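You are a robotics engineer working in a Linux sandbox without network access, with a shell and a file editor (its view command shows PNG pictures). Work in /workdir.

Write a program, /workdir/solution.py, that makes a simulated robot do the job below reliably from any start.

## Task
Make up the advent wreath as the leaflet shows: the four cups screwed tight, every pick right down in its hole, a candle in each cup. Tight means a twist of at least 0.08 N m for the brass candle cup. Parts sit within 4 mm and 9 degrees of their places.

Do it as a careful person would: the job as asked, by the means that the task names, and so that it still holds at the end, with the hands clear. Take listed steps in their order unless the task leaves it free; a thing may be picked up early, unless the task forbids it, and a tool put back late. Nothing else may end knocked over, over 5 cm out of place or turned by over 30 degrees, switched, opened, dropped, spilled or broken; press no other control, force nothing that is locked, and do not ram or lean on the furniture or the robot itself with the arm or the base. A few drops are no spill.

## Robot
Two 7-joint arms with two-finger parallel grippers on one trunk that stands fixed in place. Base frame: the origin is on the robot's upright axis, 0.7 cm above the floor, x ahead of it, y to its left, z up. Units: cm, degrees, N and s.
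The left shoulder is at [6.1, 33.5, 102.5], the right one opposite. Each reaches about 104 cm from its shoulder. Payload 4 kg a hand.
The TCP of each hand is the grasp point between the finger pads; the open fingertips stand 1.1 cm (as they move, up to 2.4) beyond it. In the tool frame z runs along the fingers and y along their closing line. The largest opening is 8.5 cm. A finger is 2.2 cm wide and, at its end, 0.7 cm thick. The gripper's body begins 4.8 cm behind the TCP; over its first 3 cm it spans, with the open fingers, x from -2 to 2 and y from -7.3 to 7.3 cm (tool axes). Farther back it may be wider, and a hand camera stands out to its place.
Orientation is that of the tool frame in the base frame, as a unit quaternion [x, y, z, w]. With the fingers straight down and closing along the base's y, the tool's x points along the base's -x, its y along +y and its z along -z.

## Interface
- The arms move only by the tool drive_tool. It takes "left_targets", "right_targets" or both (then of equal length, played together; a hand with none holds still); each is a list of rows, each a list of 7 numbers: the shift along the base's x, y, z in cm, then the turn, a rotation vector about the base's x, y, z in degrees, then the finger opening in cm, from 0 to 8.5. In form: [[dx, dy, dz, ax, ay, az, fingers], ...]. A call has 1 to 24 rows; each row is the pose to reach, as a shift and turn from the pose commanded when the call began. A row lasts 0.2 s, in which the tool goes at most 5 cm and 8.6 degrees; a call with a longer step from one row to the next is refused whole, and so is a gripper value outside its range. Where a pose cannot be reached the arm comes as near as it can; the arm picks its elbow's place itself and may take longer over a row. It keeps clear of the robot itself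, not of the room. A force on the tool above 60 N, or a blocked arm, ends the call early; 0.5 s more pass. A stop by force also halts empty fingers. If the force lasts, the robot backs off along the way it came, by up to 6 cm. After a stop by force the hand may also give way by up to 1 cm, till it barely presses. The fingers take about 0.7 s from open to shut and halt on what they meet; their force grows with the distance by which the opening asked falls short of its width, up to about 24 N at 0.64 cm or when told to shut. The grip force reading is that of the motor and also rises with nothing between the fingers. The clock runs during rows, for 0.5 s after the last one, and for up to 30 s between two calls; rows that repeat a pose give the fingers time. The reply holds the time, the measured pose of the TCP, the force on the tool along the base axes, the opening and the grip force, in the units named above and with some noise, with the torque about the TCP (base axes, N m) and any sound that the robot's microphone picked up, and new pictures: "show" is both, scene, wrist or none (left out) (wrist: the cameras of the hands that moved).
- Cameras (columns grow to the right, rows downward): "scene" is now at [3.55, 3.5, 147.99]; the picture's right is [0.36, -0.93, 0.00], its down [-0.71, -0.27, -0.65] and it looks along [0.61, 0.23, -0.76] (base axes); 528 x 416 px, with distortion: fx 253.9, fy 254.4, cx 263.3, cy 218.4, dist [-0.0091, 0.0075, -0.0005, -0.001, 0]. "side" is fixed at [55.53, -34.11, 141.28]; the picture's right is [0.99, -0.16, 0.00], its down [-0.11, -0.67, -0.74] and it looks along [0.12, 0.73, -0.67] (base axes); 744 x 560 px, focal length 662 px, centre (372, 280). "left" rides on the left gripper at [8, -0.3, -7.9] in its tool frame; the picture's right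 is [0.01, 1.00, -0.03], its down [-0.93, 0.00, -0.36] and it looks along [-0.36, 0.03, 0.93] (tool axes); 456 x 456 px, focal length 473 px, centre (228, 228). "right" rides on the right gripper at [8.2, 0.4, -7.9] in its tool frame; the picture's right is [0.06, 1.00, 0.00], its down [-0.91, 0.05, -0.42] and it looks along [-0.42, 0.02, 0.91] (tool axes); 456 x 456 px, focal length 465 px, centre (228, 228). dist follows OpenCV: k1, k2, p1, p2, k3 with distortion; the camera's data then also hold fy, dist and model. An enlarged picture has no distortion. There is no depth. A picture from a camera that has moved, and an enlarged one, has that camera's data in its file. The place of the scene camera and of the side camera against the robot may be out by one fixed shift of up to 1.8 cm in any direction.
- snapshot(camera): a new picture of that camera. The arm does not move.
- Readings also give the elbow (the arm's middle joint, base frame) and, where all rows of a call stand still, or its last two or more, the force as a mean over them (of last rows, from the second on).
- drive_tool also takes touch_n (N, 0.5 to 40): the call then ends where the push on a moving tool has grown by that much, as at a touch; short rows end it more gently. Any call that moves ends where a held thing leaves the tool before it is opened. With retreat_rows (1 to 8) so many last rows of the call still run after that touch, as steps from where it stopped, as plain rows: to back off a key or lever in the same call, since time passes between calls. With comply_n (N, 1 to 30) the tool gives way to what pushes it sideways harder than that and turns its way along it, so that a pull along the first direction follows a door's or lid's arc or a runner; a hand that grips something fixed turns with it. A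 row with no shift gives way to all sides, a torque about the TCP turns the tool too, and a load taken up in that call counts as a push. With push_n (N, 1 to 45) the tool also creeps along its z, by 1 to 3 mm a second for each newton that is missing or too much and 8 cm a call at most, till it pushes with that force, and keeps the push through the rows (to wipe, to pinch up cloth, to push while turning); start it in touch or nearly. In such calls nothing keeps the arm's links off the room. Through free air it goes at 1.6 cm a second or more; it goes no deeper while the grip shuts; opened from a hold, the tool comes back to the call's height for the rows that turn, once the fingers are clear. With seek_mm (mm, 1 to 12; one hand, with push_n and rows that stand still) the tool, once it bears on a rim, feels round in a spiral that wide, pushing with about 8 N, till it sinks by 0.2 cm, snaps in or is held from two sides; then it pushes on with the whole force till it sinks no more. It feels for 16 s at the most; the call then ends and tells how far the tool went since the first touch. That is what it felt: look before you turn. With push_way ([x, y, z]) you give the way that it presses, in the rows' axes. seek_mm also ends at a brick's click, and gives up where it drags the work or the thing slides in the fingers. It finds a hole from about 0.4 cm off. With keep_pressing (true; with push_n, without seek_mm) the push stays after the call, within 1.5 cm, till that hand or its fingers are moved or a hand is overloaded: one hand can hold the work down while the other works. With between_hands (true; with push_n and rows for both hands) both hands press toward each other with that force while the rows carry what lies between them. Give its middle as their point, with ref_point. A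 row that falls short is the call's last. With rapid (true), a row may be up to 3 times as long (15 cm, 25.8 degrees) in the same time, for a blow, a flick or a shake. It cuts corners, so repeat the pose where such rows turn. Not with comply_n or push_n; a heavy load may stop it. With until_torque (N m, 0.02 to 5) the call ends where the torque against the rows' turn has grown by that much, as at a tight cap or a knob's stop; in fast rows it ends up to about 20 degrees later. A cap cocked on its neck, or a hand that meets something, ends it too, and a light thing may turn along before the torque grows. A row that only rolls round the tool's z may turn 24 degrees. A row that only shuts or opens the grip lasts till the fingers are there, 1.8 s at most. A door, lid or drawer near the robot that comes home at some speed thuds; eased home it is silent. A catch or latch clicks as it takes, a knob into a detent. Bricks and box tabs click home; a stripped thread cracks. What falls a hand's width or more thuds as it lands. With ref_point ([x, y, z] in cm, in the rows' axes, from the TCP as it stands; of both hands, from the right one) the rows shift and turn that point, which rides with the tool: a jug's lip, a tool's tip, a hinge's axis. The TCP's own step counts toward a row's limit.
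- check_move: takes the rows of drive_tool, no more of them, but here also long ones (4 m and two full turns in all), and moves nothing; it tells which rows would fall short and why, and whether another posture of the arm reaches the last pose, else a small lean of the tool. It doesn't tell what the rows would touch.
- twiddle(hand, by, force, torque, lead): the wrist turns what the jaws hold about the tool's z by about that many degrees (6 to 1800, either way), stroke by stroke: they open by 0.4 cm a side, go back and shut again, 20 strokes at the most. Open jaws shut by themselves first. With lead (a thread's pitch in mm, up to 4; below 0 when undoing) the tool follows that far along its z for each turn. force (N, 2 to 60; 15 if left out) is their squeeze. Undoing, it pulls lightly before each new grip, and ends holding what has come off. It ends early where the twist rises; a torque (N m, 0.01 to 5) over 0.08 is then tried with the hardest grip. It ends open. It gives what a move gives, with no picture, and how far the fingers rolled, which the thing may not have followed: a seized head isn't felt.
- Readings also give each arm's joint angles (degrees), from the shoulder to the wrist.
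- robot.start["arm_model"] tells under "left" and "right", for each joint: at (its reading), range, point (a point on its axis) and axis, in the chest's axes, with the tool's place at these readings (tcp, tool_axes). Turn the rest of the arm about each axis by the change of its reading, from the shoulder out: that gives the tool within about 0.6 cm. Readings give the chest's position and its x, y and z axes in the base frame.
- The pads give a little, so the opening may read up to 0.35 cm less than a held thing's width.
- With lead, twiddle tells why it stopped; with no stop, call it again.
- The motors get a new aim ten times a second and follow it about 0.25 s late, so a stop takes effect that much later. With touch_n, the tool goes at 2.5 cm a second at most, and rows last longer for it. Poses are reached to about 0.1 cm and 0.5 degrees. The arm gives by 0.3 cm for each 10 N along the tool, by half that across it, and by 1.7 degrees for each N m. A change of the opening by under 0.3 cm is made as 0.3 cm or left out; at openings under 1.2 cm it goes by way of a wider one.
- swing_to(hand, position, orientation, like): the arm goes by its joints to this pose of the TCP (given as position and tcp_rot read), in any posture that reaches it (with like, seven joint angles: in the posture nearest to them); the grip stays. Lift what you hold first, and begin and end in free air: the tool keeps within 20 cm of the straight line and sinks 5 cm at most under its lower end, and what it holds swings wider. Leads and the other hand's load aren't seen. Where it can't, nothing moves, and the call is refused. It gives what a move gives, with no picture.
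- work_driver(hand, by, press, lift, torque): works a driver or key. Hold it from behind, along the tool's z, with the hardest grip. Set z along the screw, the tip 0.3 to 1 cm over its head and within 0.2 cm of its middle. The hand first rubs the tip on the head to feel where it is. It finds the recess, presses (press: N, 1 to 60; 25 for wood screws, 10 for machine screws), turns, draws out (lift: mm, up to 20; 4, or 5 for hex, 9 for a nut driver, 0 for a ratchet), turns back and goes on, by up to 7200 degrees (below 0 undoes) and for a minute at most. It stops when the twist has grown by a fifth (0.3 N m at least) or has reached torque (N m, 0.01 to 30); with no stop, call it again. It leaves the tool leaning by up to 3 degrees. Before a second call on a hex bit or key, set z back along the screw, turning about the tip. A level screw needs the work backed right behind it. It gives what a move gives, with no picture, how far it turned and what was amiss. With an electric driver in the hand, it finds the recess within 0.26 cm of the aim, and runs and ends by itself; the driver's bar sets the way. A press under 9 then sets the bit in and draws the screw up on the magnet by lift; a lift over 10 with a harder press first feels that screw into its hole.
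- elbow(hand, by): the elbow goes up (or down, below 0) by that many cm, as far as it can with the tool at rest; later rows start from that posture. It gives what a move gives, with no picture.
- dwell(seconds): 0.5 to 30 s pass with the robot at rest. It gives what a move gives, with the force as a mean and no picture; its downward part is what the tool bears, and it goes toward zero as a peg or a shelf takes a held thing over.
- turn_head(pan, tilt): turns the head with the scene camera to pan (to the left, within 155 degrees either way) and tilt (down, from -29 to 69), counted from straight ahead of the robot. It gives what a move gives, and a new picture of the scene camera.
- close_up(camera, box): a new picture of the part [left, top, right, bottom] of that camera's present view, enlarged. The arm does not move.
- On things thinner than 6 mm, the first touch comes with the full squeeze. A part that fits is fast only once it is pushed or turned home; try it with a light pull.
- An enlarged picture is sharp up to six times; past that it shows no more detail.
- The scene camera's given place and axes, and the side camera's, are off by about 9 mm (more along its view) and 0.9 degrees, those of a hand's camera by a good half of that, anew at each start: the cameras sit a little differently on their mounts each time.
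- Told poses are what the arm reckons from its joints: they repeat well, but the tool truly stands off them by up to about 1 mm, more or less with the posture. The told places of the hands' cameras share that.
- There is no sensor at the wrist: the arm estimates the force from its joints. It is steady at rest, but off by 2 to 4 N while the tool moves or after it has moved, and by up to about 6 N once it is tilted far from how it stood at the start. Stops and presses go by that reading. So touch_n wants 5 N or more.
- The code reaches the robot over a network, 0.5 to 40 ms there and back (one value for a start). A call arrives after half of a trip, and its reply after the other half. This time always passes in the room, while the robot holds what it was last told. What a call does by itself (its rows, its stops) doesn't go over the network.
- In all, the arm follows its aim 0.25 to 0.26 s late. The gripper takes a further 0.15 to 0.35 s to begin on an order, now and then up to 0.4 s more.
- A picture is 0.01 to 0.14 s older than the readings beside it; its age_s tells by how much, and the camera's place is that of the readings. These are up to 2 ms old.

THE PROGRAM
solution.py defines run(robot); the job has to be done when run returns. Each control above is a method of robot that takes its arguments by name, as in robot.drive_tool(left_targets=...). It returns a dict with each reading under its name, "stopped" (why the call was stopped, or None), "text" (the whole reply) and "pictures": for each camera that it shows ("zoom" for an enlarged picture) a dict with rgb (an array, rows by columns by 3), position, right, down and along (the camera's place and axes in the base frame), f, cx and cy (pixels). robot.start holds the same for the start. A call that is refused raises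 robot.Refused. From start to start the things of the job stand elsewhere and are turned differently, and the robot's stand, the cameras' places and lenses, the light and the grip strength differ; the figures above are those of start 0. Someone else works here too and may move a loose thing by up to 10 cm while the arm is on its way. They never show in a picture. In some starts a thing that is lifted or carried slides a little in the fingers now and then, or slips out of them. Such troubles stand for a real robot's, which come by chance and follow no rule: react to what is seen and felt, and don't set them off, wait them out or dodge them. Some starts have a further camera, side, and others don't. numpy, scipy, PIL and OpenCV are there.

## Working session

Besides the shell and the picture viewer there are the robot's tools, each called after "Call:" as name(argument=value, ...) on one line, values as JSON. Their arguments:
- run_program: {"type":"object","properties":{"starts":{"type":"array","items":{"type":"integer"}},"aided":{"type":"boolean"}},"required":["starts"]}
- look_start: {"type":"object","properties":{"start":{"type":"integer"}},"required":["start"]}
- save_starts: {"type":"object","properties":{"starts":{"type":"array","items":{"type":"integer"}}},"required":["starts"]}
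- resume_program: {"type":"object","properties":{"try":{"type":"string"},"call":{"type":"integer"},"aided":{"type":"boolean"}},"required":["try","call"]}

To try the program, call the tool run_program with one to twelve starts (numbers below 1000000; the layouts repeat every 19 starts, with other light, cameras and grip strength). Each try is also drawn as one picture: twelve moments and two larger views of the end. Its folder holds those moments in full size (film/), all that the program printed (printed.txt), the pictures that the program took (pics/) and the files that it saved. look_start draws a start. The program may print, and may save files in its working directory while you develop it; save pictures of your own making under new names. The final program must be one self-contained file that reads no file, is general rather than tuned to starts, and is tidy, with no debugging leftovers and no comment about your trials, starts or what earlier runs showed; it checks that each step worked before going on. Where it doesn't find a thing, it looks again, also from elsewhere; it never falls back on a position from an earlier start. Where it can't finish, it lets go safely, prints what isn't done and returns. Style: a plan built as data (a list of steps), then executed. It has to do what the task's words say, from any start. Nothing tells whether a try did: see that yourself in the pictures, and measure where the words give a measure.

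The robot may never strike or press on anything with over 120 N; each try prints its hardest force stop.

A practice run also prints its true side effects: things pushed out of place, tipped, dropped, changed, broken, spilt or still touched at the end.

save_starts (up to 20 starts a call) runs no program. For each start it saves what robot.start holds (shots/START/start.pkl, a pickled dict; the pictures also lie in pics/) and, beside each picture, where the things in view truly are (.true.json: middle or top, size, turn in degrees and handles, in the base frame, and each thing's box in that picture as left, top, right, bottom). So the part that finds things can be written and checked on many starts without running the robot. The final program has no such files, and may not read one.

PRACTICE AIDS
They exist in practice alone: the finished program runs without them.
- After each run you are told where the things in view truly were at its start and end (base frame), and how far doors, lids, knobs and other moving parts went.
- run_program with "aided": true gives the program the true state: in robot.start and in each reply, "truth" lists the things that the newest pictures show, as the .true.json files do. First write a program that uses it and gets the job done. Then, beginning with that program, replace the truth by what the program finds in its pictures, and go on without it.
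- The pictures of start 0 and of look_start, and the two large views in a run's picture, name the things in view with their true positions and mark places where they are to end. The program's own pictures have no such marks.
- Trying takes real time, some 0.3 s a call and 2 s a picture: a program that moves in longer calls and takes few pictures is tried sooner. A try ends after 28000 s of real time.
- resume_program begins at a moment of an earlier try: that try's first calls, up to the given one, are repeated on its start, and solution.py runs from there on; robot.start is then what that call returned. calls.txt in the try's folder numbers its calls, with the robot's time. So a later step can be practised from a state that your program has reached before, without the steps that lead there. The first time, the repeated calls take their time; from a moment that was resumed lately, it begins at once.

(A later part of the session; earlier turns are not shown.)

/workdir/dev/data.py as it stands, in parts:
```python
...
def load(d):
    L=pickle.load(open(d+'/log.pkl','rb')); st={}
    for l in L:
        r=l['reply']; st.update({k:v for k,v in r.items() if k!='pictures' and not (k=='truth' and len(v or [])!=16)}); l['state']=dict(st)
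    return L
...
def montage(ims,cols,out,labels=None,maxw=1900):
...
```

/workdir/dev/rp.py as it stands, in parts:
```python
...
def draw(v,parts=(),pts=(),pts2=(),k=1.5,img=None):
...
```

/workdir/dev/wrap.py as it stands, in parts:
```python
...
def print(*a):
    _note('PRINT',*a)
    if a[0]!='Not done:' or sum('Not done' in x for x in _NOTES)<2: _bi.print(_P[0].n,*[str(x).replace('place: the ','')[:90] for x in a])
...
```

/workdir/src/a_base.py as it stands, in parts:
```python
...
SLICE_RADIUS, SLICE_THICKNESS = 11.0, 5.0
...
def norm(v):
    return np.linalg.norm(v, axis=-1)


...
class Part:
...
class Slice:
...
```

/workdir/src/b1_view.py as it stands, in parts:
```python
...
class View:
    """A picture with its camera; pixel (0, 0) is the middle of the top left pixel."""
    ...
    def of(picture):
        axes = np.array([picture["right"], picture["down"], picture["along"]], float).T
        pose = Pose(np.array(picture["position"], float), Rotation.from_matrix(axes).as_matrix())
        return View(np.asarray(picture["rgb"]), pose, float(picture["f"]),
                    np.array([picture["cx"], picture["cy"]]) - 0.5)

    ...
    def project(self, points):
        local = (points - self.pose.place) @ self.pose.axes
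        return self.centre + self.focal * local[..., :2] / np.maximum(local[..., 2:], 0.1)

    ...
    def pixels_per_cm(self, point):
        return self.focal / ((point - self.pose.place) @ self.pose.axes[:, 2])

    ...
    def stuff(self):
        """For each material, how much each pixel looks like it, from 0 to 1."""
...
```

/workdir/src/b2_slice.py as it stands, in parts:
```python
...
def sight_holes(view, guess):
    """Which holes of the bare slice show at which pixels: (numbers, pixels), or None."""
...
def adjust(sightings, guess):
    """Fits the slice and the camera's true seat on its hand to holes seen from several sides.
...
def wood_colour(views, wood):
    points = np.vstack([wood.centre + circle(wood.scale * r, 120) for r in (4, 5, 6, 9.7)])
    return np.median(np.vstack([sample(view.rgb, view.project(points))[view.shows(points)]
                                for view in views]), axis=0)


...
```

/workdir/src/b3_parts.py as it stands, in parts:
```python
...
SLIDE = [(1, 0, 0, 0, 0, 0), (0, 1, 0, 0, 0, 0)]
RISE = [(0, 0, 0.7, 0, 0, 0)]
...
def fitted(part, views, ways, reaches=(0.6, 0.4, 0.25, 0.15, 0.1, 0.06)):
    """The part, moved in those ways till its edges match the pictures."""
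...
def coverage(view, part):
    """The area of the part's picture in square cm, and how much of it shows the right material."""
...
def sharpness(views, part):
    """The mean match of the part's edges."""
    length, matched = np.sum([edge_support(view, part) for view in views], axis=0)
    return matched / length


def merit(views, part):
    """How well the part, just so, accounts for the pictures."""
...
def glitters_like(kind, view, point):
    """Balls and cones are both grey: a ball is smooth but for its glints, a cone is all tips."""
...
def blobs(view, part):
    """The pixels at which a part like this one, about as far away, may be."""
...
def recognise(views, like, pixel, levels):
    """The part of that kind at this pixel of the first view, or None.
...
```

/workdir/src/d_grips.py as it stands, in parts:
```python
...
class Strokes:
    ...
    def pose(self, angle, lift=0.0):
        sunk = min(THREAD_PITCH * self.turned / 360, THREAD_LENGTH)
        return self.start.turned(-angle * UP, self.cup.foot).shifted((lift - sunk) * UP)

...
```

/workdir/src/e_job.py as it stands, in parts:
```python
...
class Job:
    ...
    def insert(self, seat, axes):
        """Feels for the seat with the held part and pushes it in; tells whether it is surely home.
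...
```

View /workdir/v/a.png

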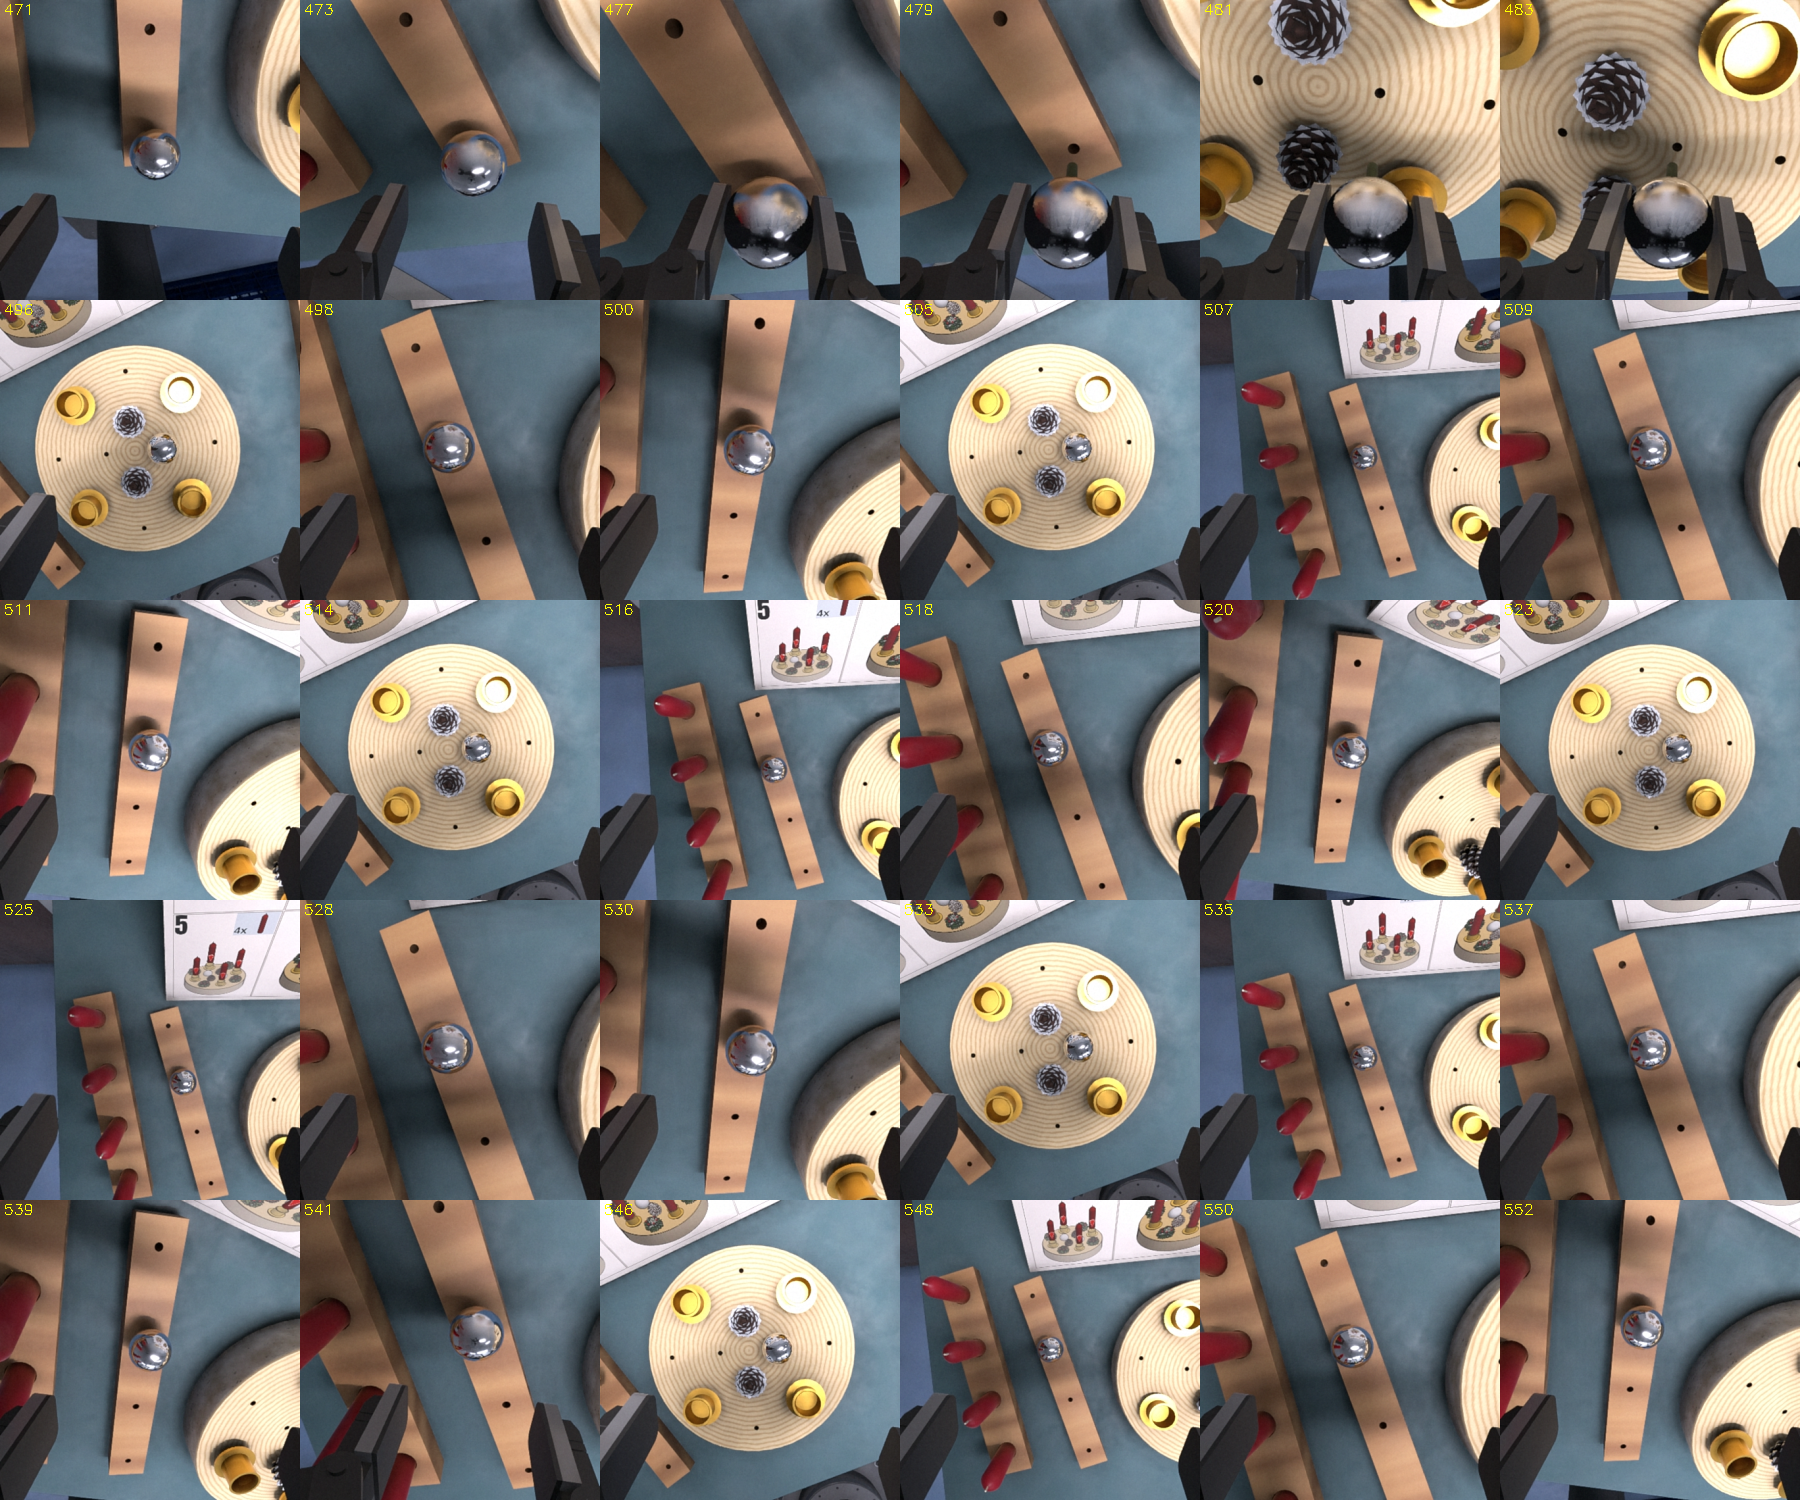

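```bash
cd /workdir && cat runs/028_start117/pics/498_left.json; ls runs/028_start117; cat dev/data.py; ls dev; python3 - <<'E'
import glob,cv2,numpy as np
fs=sorted(glob.glob('/workdir/runs/028_start117/pics/*_left.png'))[-24:]
ims=[]
for f in fs[:30]:
    im=cv2.resize(cv2.imread(f),(300,300),interpolation=cv2.INTER_AREA); cv2.putText(im,f.split('/')[-1][:3],(3,14),0,0.5,(0,255,255),1); ims.append(im)
cv2.imwrite('/workdir/v/a.png',np.vstack([np.hstack(ims[i:i+6]) for i in range(0,24,6)]))
E
```

```text
{"position": [69.11, 30.78, 97.63], "right": [0.0818, -0.9941, -0.072], "down": [-0.9931, -0.0875, 0.0786], "along": [-0.0845, 0.0651, -0.9943], "f": 459.5, "cx": 228.0, "cy": 228.0, "age_s": 0.05}calls.txt
film
film.png
pics
printed.txt
solution.py
import pickle,glob,cv2,numpy as np,sys,functools
np.set_printoptions(precision=2,suppress=True,linewidth=200)
@functools.lru_cache(4)
def load(d):
    L=pickle.load(open(d+'/log.pkl','rb')); st={}
    for l in L:
        r=l['reply']; st.update({k:v for k,v in r.items() if k!='pictures' and not (k=='truth' and len(v or [])!=16)}); l['state']=dict(st)
    return L
def pic(l,cam=None):
    ps=l['reply']['pictures']; p=dict(ps[cam] if cam else list(ps.values())[0]); p['rgb']=cv2.imdecode(np.frombuffer(p['rgb'],np.uint8),1); return p
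def pics(d,phase=None): return [(n,l) for n,l in enumerate(load(d)) if l['reply'].get('pictures') and (phase is None or l['mark'].get('phase')==phase)]
RUNS=sorted(glob.glob('/workdir/runs/01[01]_*'),key=lambda d:int(d.split('start')[1]))
def montage(ims,cols,out,labels=None,maxw=1900):
    h=max(i.shape[0] for i in ims); w=max(i.shape[1] for i in ims); rows=-(-len(ims)//cols); m=np.zeros((rows*h,cols*w,3),np.uint8)
    for k,i in enumerate(ims):
        if i.ndim==2: i=np.dstack([i]*3)
        m[k//cols*h:k//cols*h+i.shape[0],k%cols*w:k%cols*w+i.shape[1]]=i
    f=min(1,maxw/m.shape[1]); m=cv2.resize(m,None,fx=f,fy=f,interpolation=cv2.INTER_AREA)
    for k,t in enumerate(labels or []): cv2.putText(m,str(t),(int(k%cols*w*f)+2,int(k//cols*h*f)+12),0,.42,(255,255,0),1,cv2.LINE_AA)
    cv2.imwrite(out,m[...,::-1])
aided_job.py
bc.pkl
bc2.pkl
bc4.pkl
cal.pkl
cal0.py
core.py
data.py
drop_job.py
drops.py
e1.py
e2.py
e3.py
e4.py
ed.py
lib0.py
lint.py
marg.pkl
prof.py
rec.pkl
rp.py
sl.pkl
slides.py
sol_014.py
t1.py
t2.py
t3.py
t_bc.py
t_bc2.py
t_bc3.py
t_bc4.py
t_bc5.py
t_bc6.py
t_busy.py
t_cal.py
t_cal2.py
t_col.py
t_det.py
t_fit.py
t_gauge.py
t_held.py
t_leaf.py
t_map.py
t_marg.py
t_misfit.py
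t_post.py
t_probe.py
t_prof.py
t_rec.py
t_show.py
t_slip.py
t_spots.py
t_sunk.py
t_tab.py
t_tex.py
t_touch.py
tb.pkl
tc.py
tf.py
th.py
ti.py
tl.py
tp.py
tq.py
ts.py
tt.py
tv.py
wb.pkl
wrap.py
x_swing.py
```

View /workdir/v/a.png

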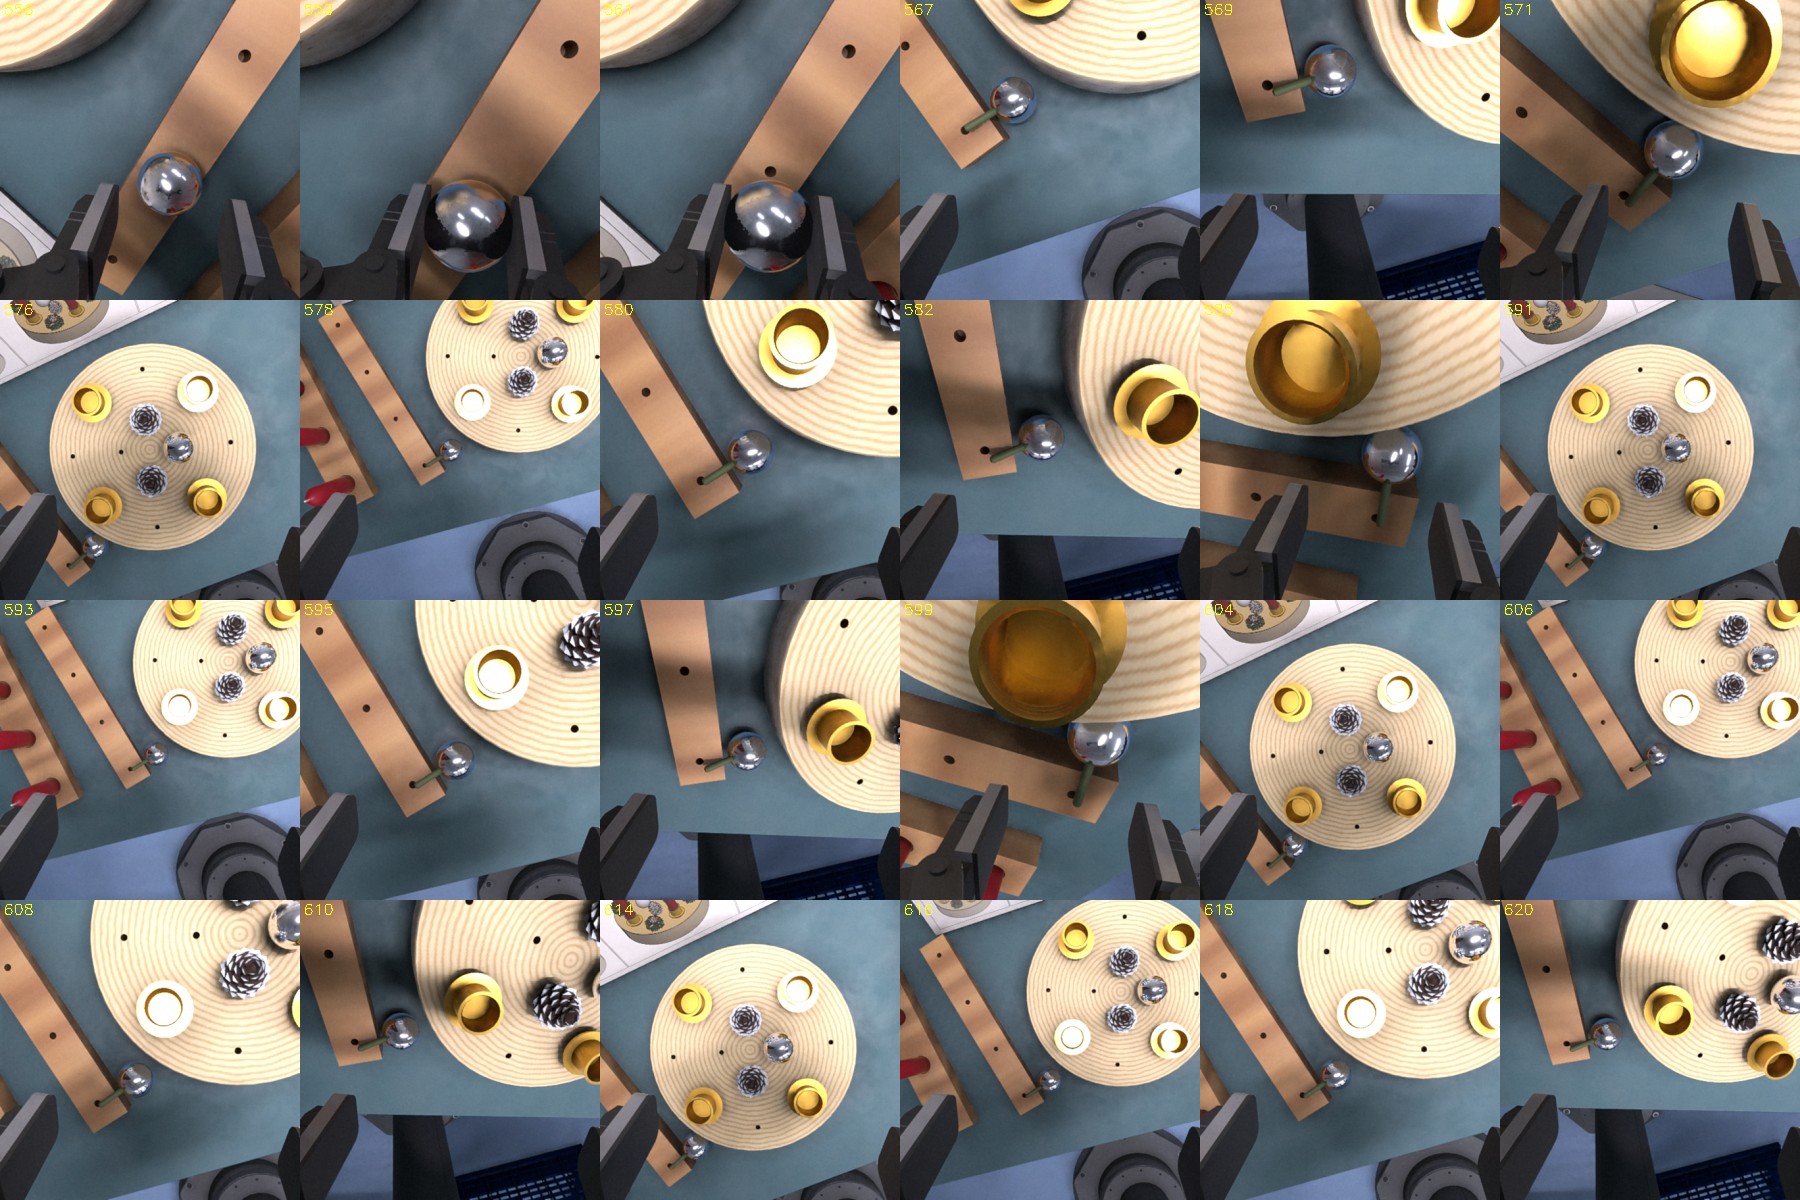

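```bash
cd /workdir/dev && cat > raw.py <<'E'
"""replay helpers for runs without the wrapper: only pictures and their json"""
from rp import *
import json,os
def raw_view(f):
    p=json.load(open(f[:-4]+'.json')); p['rgb']=cv2.imread(f)[...,::-1].copy(); return View.of(p)
def raw_files(run,cam): return sorted(glob.glob(f'/workdir/runs/{run}/pics/*_{cam}.png'),key=lambda f:int(os.path.basename(f).split('_')[0]))
def calib(run,hand,centre):
    wood=Slice(np.array(centre,float),0.,1.); S=[]
    for f in raw_files(run,hand)[:8]:
        v=raw_view(f); 
        if v.pixels_per_cm(wood.centre)<5 or norm(v.project(wood.centre)-v.centre)>150: continue
        h=sight_holes(v,wood)
        if h and len(S)<6: S.append((v,*h)); wood,corr,mis=adjust(S,wood)
    views=[replace(v,pose=v.pose@corr) for v,_,_ in S]
    return wood,corr,wood_colour(views,wood),len(S),mis
def cooked(run,n,hand,corr,col):
    v=raw_view(f'/workdir/runs/{run}/pics/{n:03d}_{hand}.png'); return replace(v,pose=v.pose@corr,wood=col)
E
cat > /tmp/a.py <<'E'
import sys; sys.path.insert(0,'/workdir/dev')
from raw import *
run='028_start117'
wood,corr,col,n,mis=calib(run,'left',[66.4,12.4,78.6]); print(wood,col,n,mis)
ims=[]
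for a,b in ((498,500),(509,511),(537,539),(550,552),(567,569),(580,582)):
    vs=[cooked(run,k,'left',corr,col) for k in (a,b)]
    part=Part('ball',wood.scale,np.array([67.5,32.6,73.9]) if a<560 else np.array([55.3,23.4,72]))
    levels = wood.table_height + wood.scale * np.array([0, 0.5, 1, 1.5]) * SLICE_THICKNESS
    B=sorted(blobs(vs[0],part),key=lambda p:norm(p-vs[0].centre))[:2]; print(a,B)
    fs=[recognise(vs,part,p,levels) for p in B]; print([f and (f.middle,f.axis) for f in fs])
    t=fitted(part,vs,SLIDE+RISE); print(' true-ish',t.middle,[coverage(v,t) for v in vs],sharpness(vs,t),merit(vs,t),[glitters_like('ball',v,t.middle) for v in vs],[f and merit(vs,f) for f in fs])
    ims+= [draw(vs[0],[f for f in fs if f],k=1),draw(vs[0],k=1,img=vs[0].stuff['silver']),draw(vs[0],k=1,img=vs[0].stuff['leaf']),draw(vs[0],k=1,img=vs[0].stuff['rack']),draw(vs[1],[f for f in fs if f],k=1),draw(vs[1],k=1,img=vs[1].stuff['silver'])]
montage(ims,6,'/workdir/v/a.png')
E
python3 /tmp/a.py
```

```text
Slice(centre=array([66.31, 12.46, 78.58]), yaw=np.float64(-6.803240133304217), scale=np.float64(1.0655475934018874)) [252. 235. 195.] 6 0.5084237000669987
498 [array([226., 224.]), array([108., 124.])]
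[None, None]
 true-ish [67.38 32.53 78.05] [array([9.27, 5.51]), array([9.22, 5.21])] 0.8462923103476919 5.248483002064488 [np.True_, np.True_] [None, None]
509 [array([228., 226.]), array([188., 357.])]
[None, None]
 true-ish [67.39 32.51 78.06] [array([9.31, 5.57]), array([9.23, 5.34])] 0.8437556302306807 5.380269304167771 [np.True_, np.True_] [None, None]
537 [array([227., 226.]), array([123., 130.])]
[(array([67.47, 32.59, 81.9 ]), array([0., 0., 1.])), None]
 true-ish [67.38 32.52 78.  ] [array([9.3 , 5.53]), array([9.22, 5.4 ])] 0.839805038704121 5.376480372529167 [np.True_, np.True_] [np.float64(-1.0649345751845885), None]
550 [array([231., 223.]), array([338., 318.])]
[(array([67.36, 32.55, 77.97]), array([0.62, 0.71, 0.33])), None]
 true-ish [67.35 32.55 77.93] [array([9.3 , 5.57]), array([9.26, 5.39])] 0.8552248643126114 5.542739944578741 [np.True_, np.True_] [np.float64(3.2516802853181668), None]
567 [array([173., 152.]), array([130.,  99.])]
[(array([56.12, 22.36, 76.8 ]), array([0., 0., 1.])), None]
 true-ish [55.92 22.67 75.54] [array([9.48, 6.76]), array([9.55, 5.79])] 0.4548521412797466 2.5534201624980963 [np.True_, np.True_] [np.float64(2.398773912941577), None]
580 [array([228., 231.]), array([192., 179.])]
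[(array([56.69, 22.82, 76.83]), array([0., 0., 1.])), None]
 true-ish [55.63 22.5  75.09] [array([9.28, 5.02]), array([9.26, 4.7 ])] 0.5081065132964163 0.5453233169067766 [np.True_, np.True_] [np.float64(1.3163585066480783), None]
```

View /workdir/v/a.png

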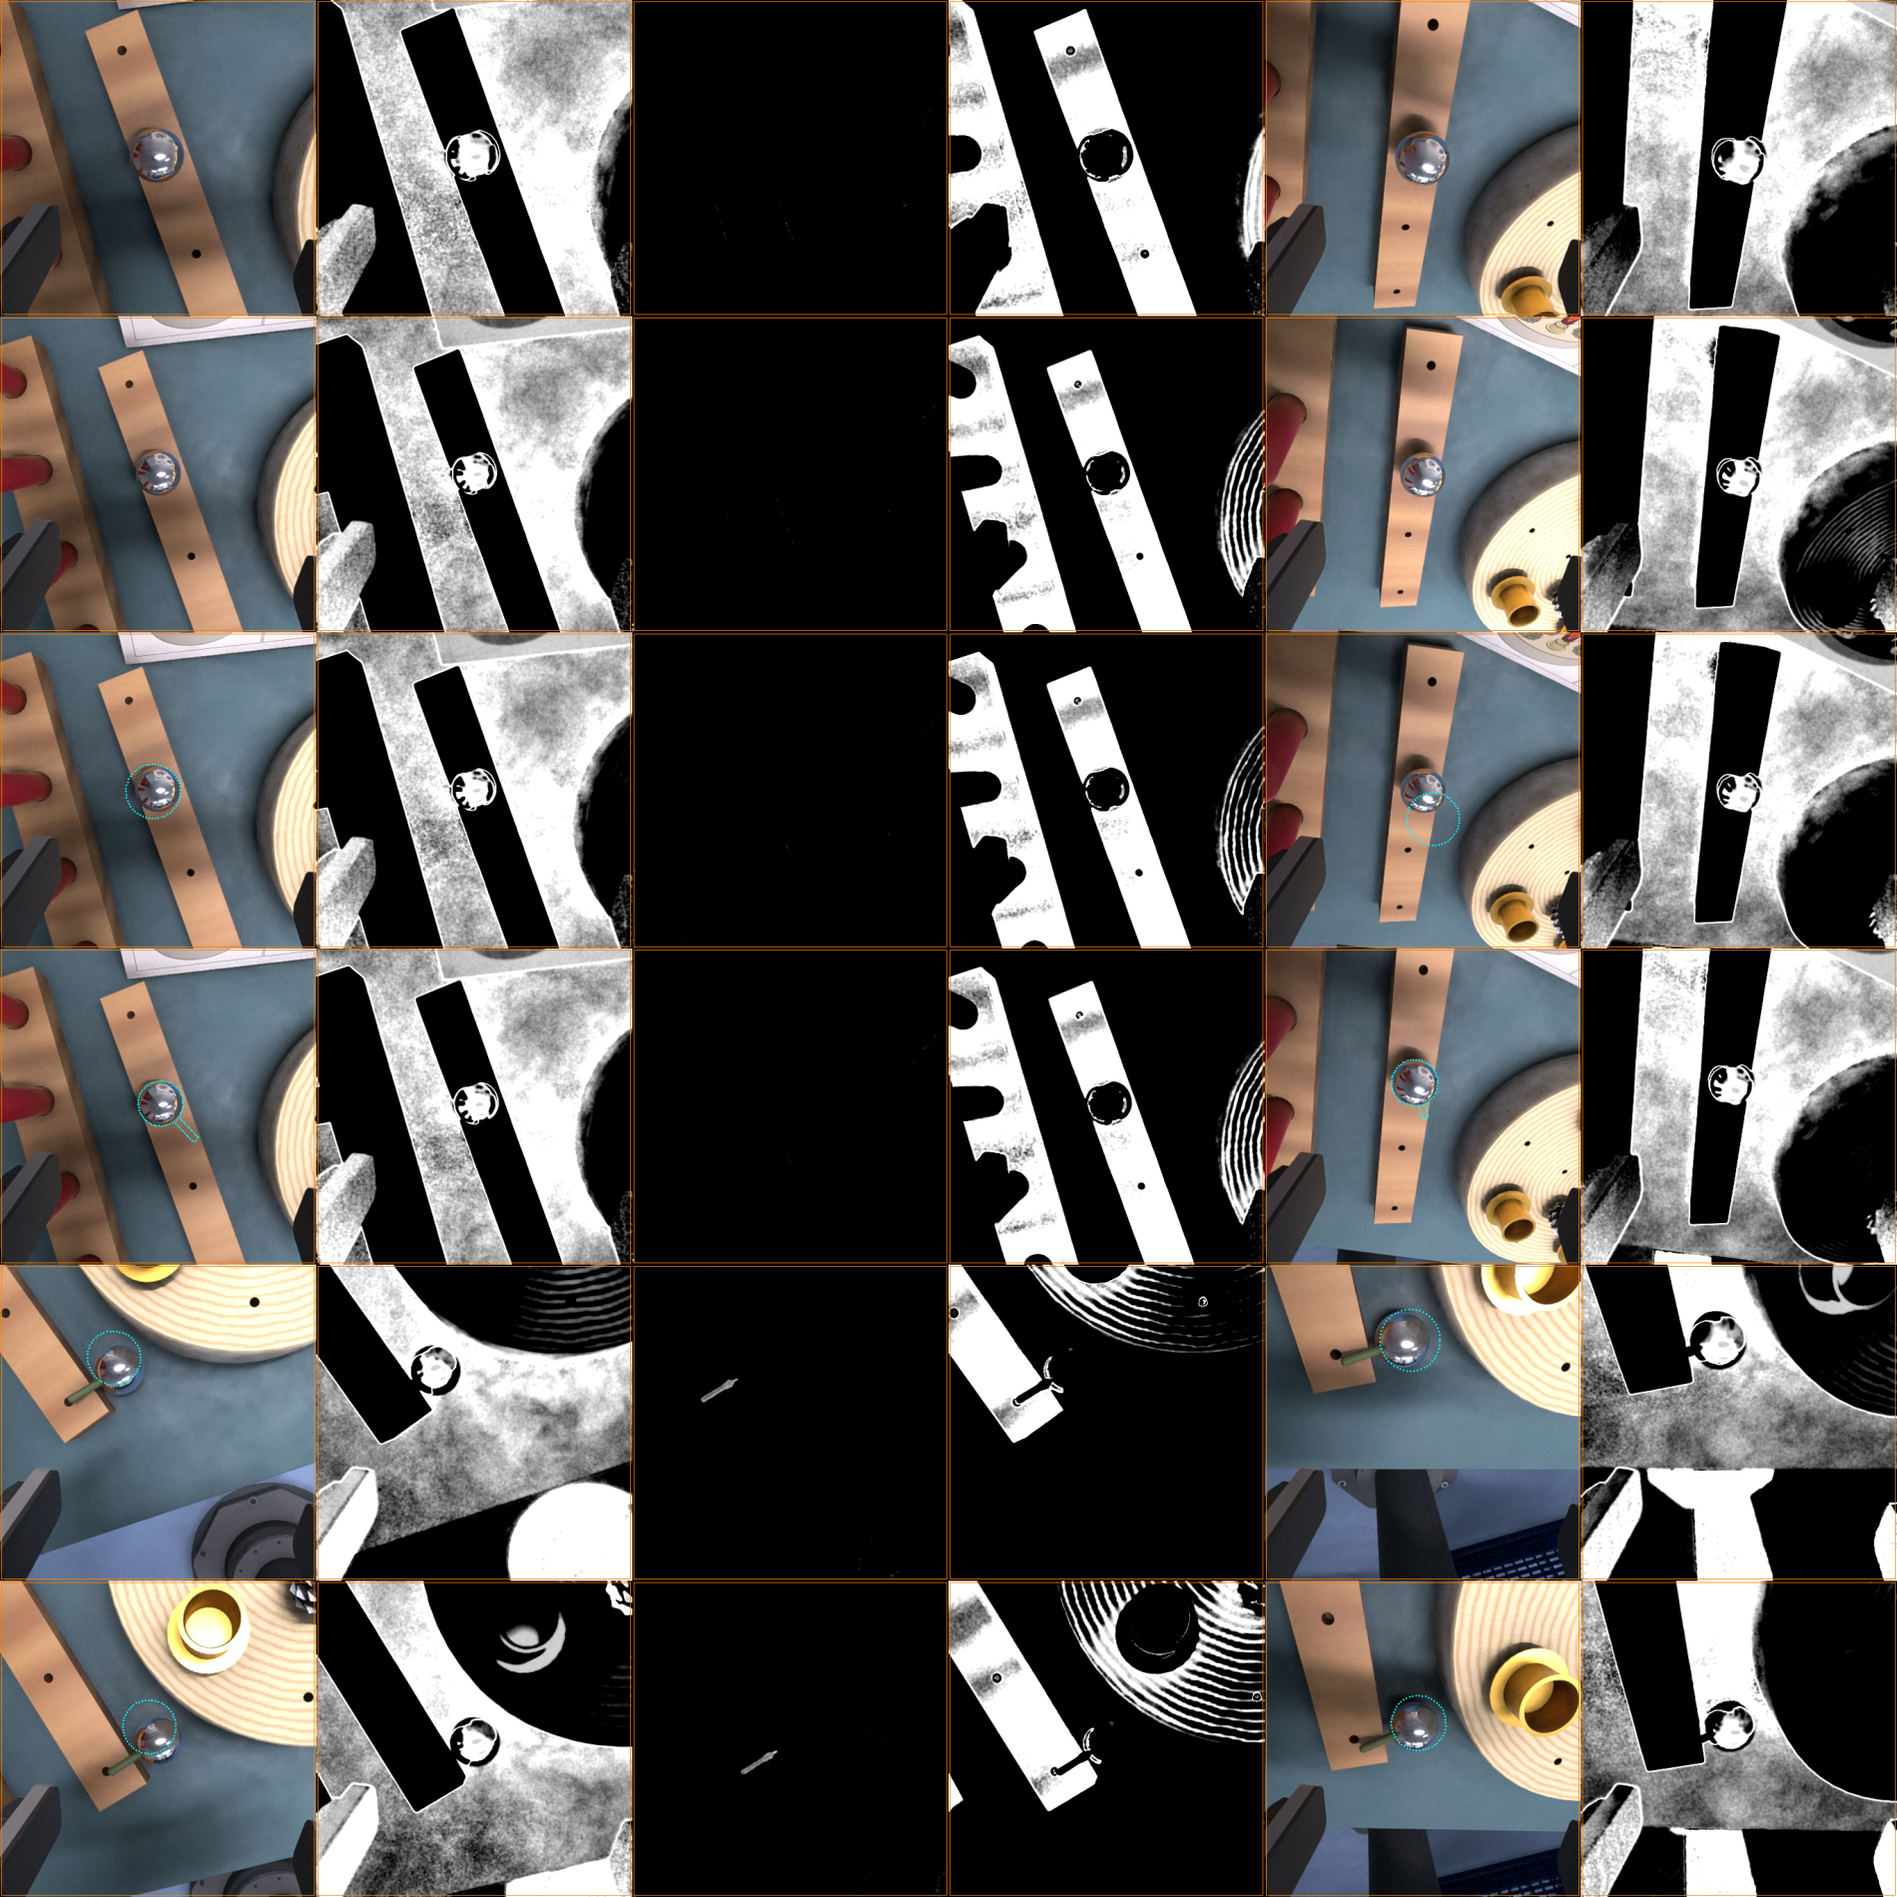

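```bash
cd /workdir/dev && cat t_rec.py; cat t_tab.py; ls ../runs | awk -F_ '{print $1}' | uniq -c | tr '\n' ' '; nproc; free -g; du -sh ../runs
```

```text
"""offline: random fallen poses -> does the planner get the part home?"""
from rp import *
from multiprocessing import Pool
import collections
def fall(b,kind,rng,near):
    w=b.slice
    for _ in range(500):
        tilt=rng.choice(SHAPES[kind].rests); axis=turn(tilt*heading(rng.uniform(0,360)))@UP
        xy=near[:2]+rng.normal(size=2)*6; on=norm(xy-w.centre[:2])<w.radius-1
        p=Part(kind,w.scale,np.zeros(3),axis).put_on(np.r_[xy,w.centre[2] if on else w.table_height])
        ok=lambda p:b.clearance(p.skin(24)+.3*UP)>-.25 and b.leaflet.inverse().apply(p.middle)[0]>-34 and (on or (norm((p.skin(24)-w.centre)[:,:2])>w.radius).all())
        if not ok(p): continue
        d=unit(np.cross(axis,UP))*rng.choice([-.2,.2])
        if not on and rng.random()<.6:
            for _ in range(30):
                if ok(p.shifted(d)): p=p.shifted(d)
        return p
def one(a):
    d,seed=a; L=load(d); rng=np.random.default_rng(seed); out=[]
    ns=[n for n,l in enumerate(L) if 'sight_seat' in l['stack'] and l['name']=='snapshot']
    b0=full_bench_at(L,ns[-1])
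    for n in ns:
        m=bench_at(L,n); b=copy(b0); b.slice,b.loose,b.filled=m.slice,m.loose,m.filled
        seat=next(s for s in CUPS+PICKS+CANDLES if s not in b.filled); goal=b.slice.seated(seat); arms=arms_at(L,n)
        if KINDS and seat.kind not in KINDS: continue
        for x in arms: x.load=None; x.opening=8.5
        p=fall(b,seat.kind,rng,b.slice.centre+rng.uniform(4,16)*heading(rng.uniform(0,360))); p0=p; moves=0; res='loop'
        if p is None: continue
        for _ in range(4):
            t=plan_handling(b,arms,p,goal)
            if not t: res='none'; break
            moves+=1
            if t.goal is goal: res='ok'; break
            p=t.goal
        F=Pose(b.slice.centre,b.leaflet.axes).inverse(); q=p0.moved(F)
        out.append((seat.kind,seat.angle,res,moves,d[-11:],n,q.middle,angle_between(q.axis,UP),azimuth_of(q.axis),t.cost if t else 0))
    return out
KINDS=sys.argv[2:]
if __name__=='__main__':
    cv2.setNumThreads(0)
    ds=[d for d in sorted(glob.glob('/workdir/runs/01[47]_*')) if d[-11:] not in('014_start13','/014_start7')]
    with Pool() as P: R=sum(P.map(one,[(d,100*s+i) for i,d in enumerate(ds) for s in range(int(sys.argv[1]))],1),[])
    pickle.dump(R,open('rec.pkl','wb'))
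    for k in SHAPES: print(k,sorted(collections.Counter((r[2],r[3]) for r in R if r[0]==k).items()))
    for r in sorted(R,key=lambda r:r[:3]):
        if r[2]!='ok': print(*r[:6],r[6].round(0),'%.0f@%.0f'%r[7:9])
from core import *
TB={}
ALL=RUNS+sorted(glob.glob('/workdir/runs/012*'))
for d in ALL:
    L=load(d); out=d[-7:]
    for h in ('left','right'):
        g=Slice(*CAL[d,h][0]); V=[hand_view(d,l)[0] for n,l in pics(d,'cal') if l['mark']['arm']==h]
        pts=g.centre-5*UP+heading(np.arange(0,360,3.))*np.array([14,15,16])[:,None,None]*g.scale
        TB[d,h]=np.median(np.vstack([sample(v.rgb,v.project(pts))[v.shows(pts)] for v in V]),0)
        t=np.log(TB[d,h]/WB[d,h]); out+=f'  tab {t[0]-t[1]:.2f} {t[2]-t[1]:.2f} L {np.exp(t[1]):.2f}'
    s=g.scale; B=[];T=[]
    for n,l in pics(d,'look')+pics(d,'pre'):
        v,h=hand_view(d,l); p=true_parts(l['state'],s)[l['mark']['part']-1]
        if p.kind!='ball' or p.tilt>3 or not v.shows(p.middle,20): continue
        im=np.log((blurred(v.rgb,1.2)+1)/TB[d,h]); ch=np.dstack([im[...,0]-im[...,1],im[...,2]-im[...,1],im[...,1]])
        B.append(ch[v.mask([p.middle+heading(np.arange(0,360,30.))*.9])>0]); m=(norm(ch[...,:2])<.2)&(v.clear>0)&(v.mask([p.middle+heading(np.arange(0,360,30.))*6])>0); T.append(ch[m])
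    B=np.vstack(B);T=np.vstack(T)
    print(out,'ball-tab',np.median(B,0),np.percentile(norm(B[:,:2]),[10]),'tab',np.median(T,0),np.percentile(norm(T[:,:2]),[50,90]),'dark',np.median(T[T[:,2]<-.6],0)[:2], [t['size'][2]/s for t in L[0]['state']['truth'][1:2]][0].round(2),((true_parts(L[0]['state'],s)[0].foot[2]-g.table_height)/s).round(2))
pickle.dump(TB,open('tb.pkl','wb'))
      1 002       1 004       1 005       1 006       1 007       1 008       1 009       3 010      12 011       5 012       3 013      10 014       1 015      12 016       2 017       4 018       3 019       4 020      12 021       6 022       6 023       6 024      12 025       4 026      10 027      12 028 2
               total        used        free      shared  buff/cache   available
Mem:               3           0           3           0           0           3
Swap:              0           0           0
12G	../runs
```

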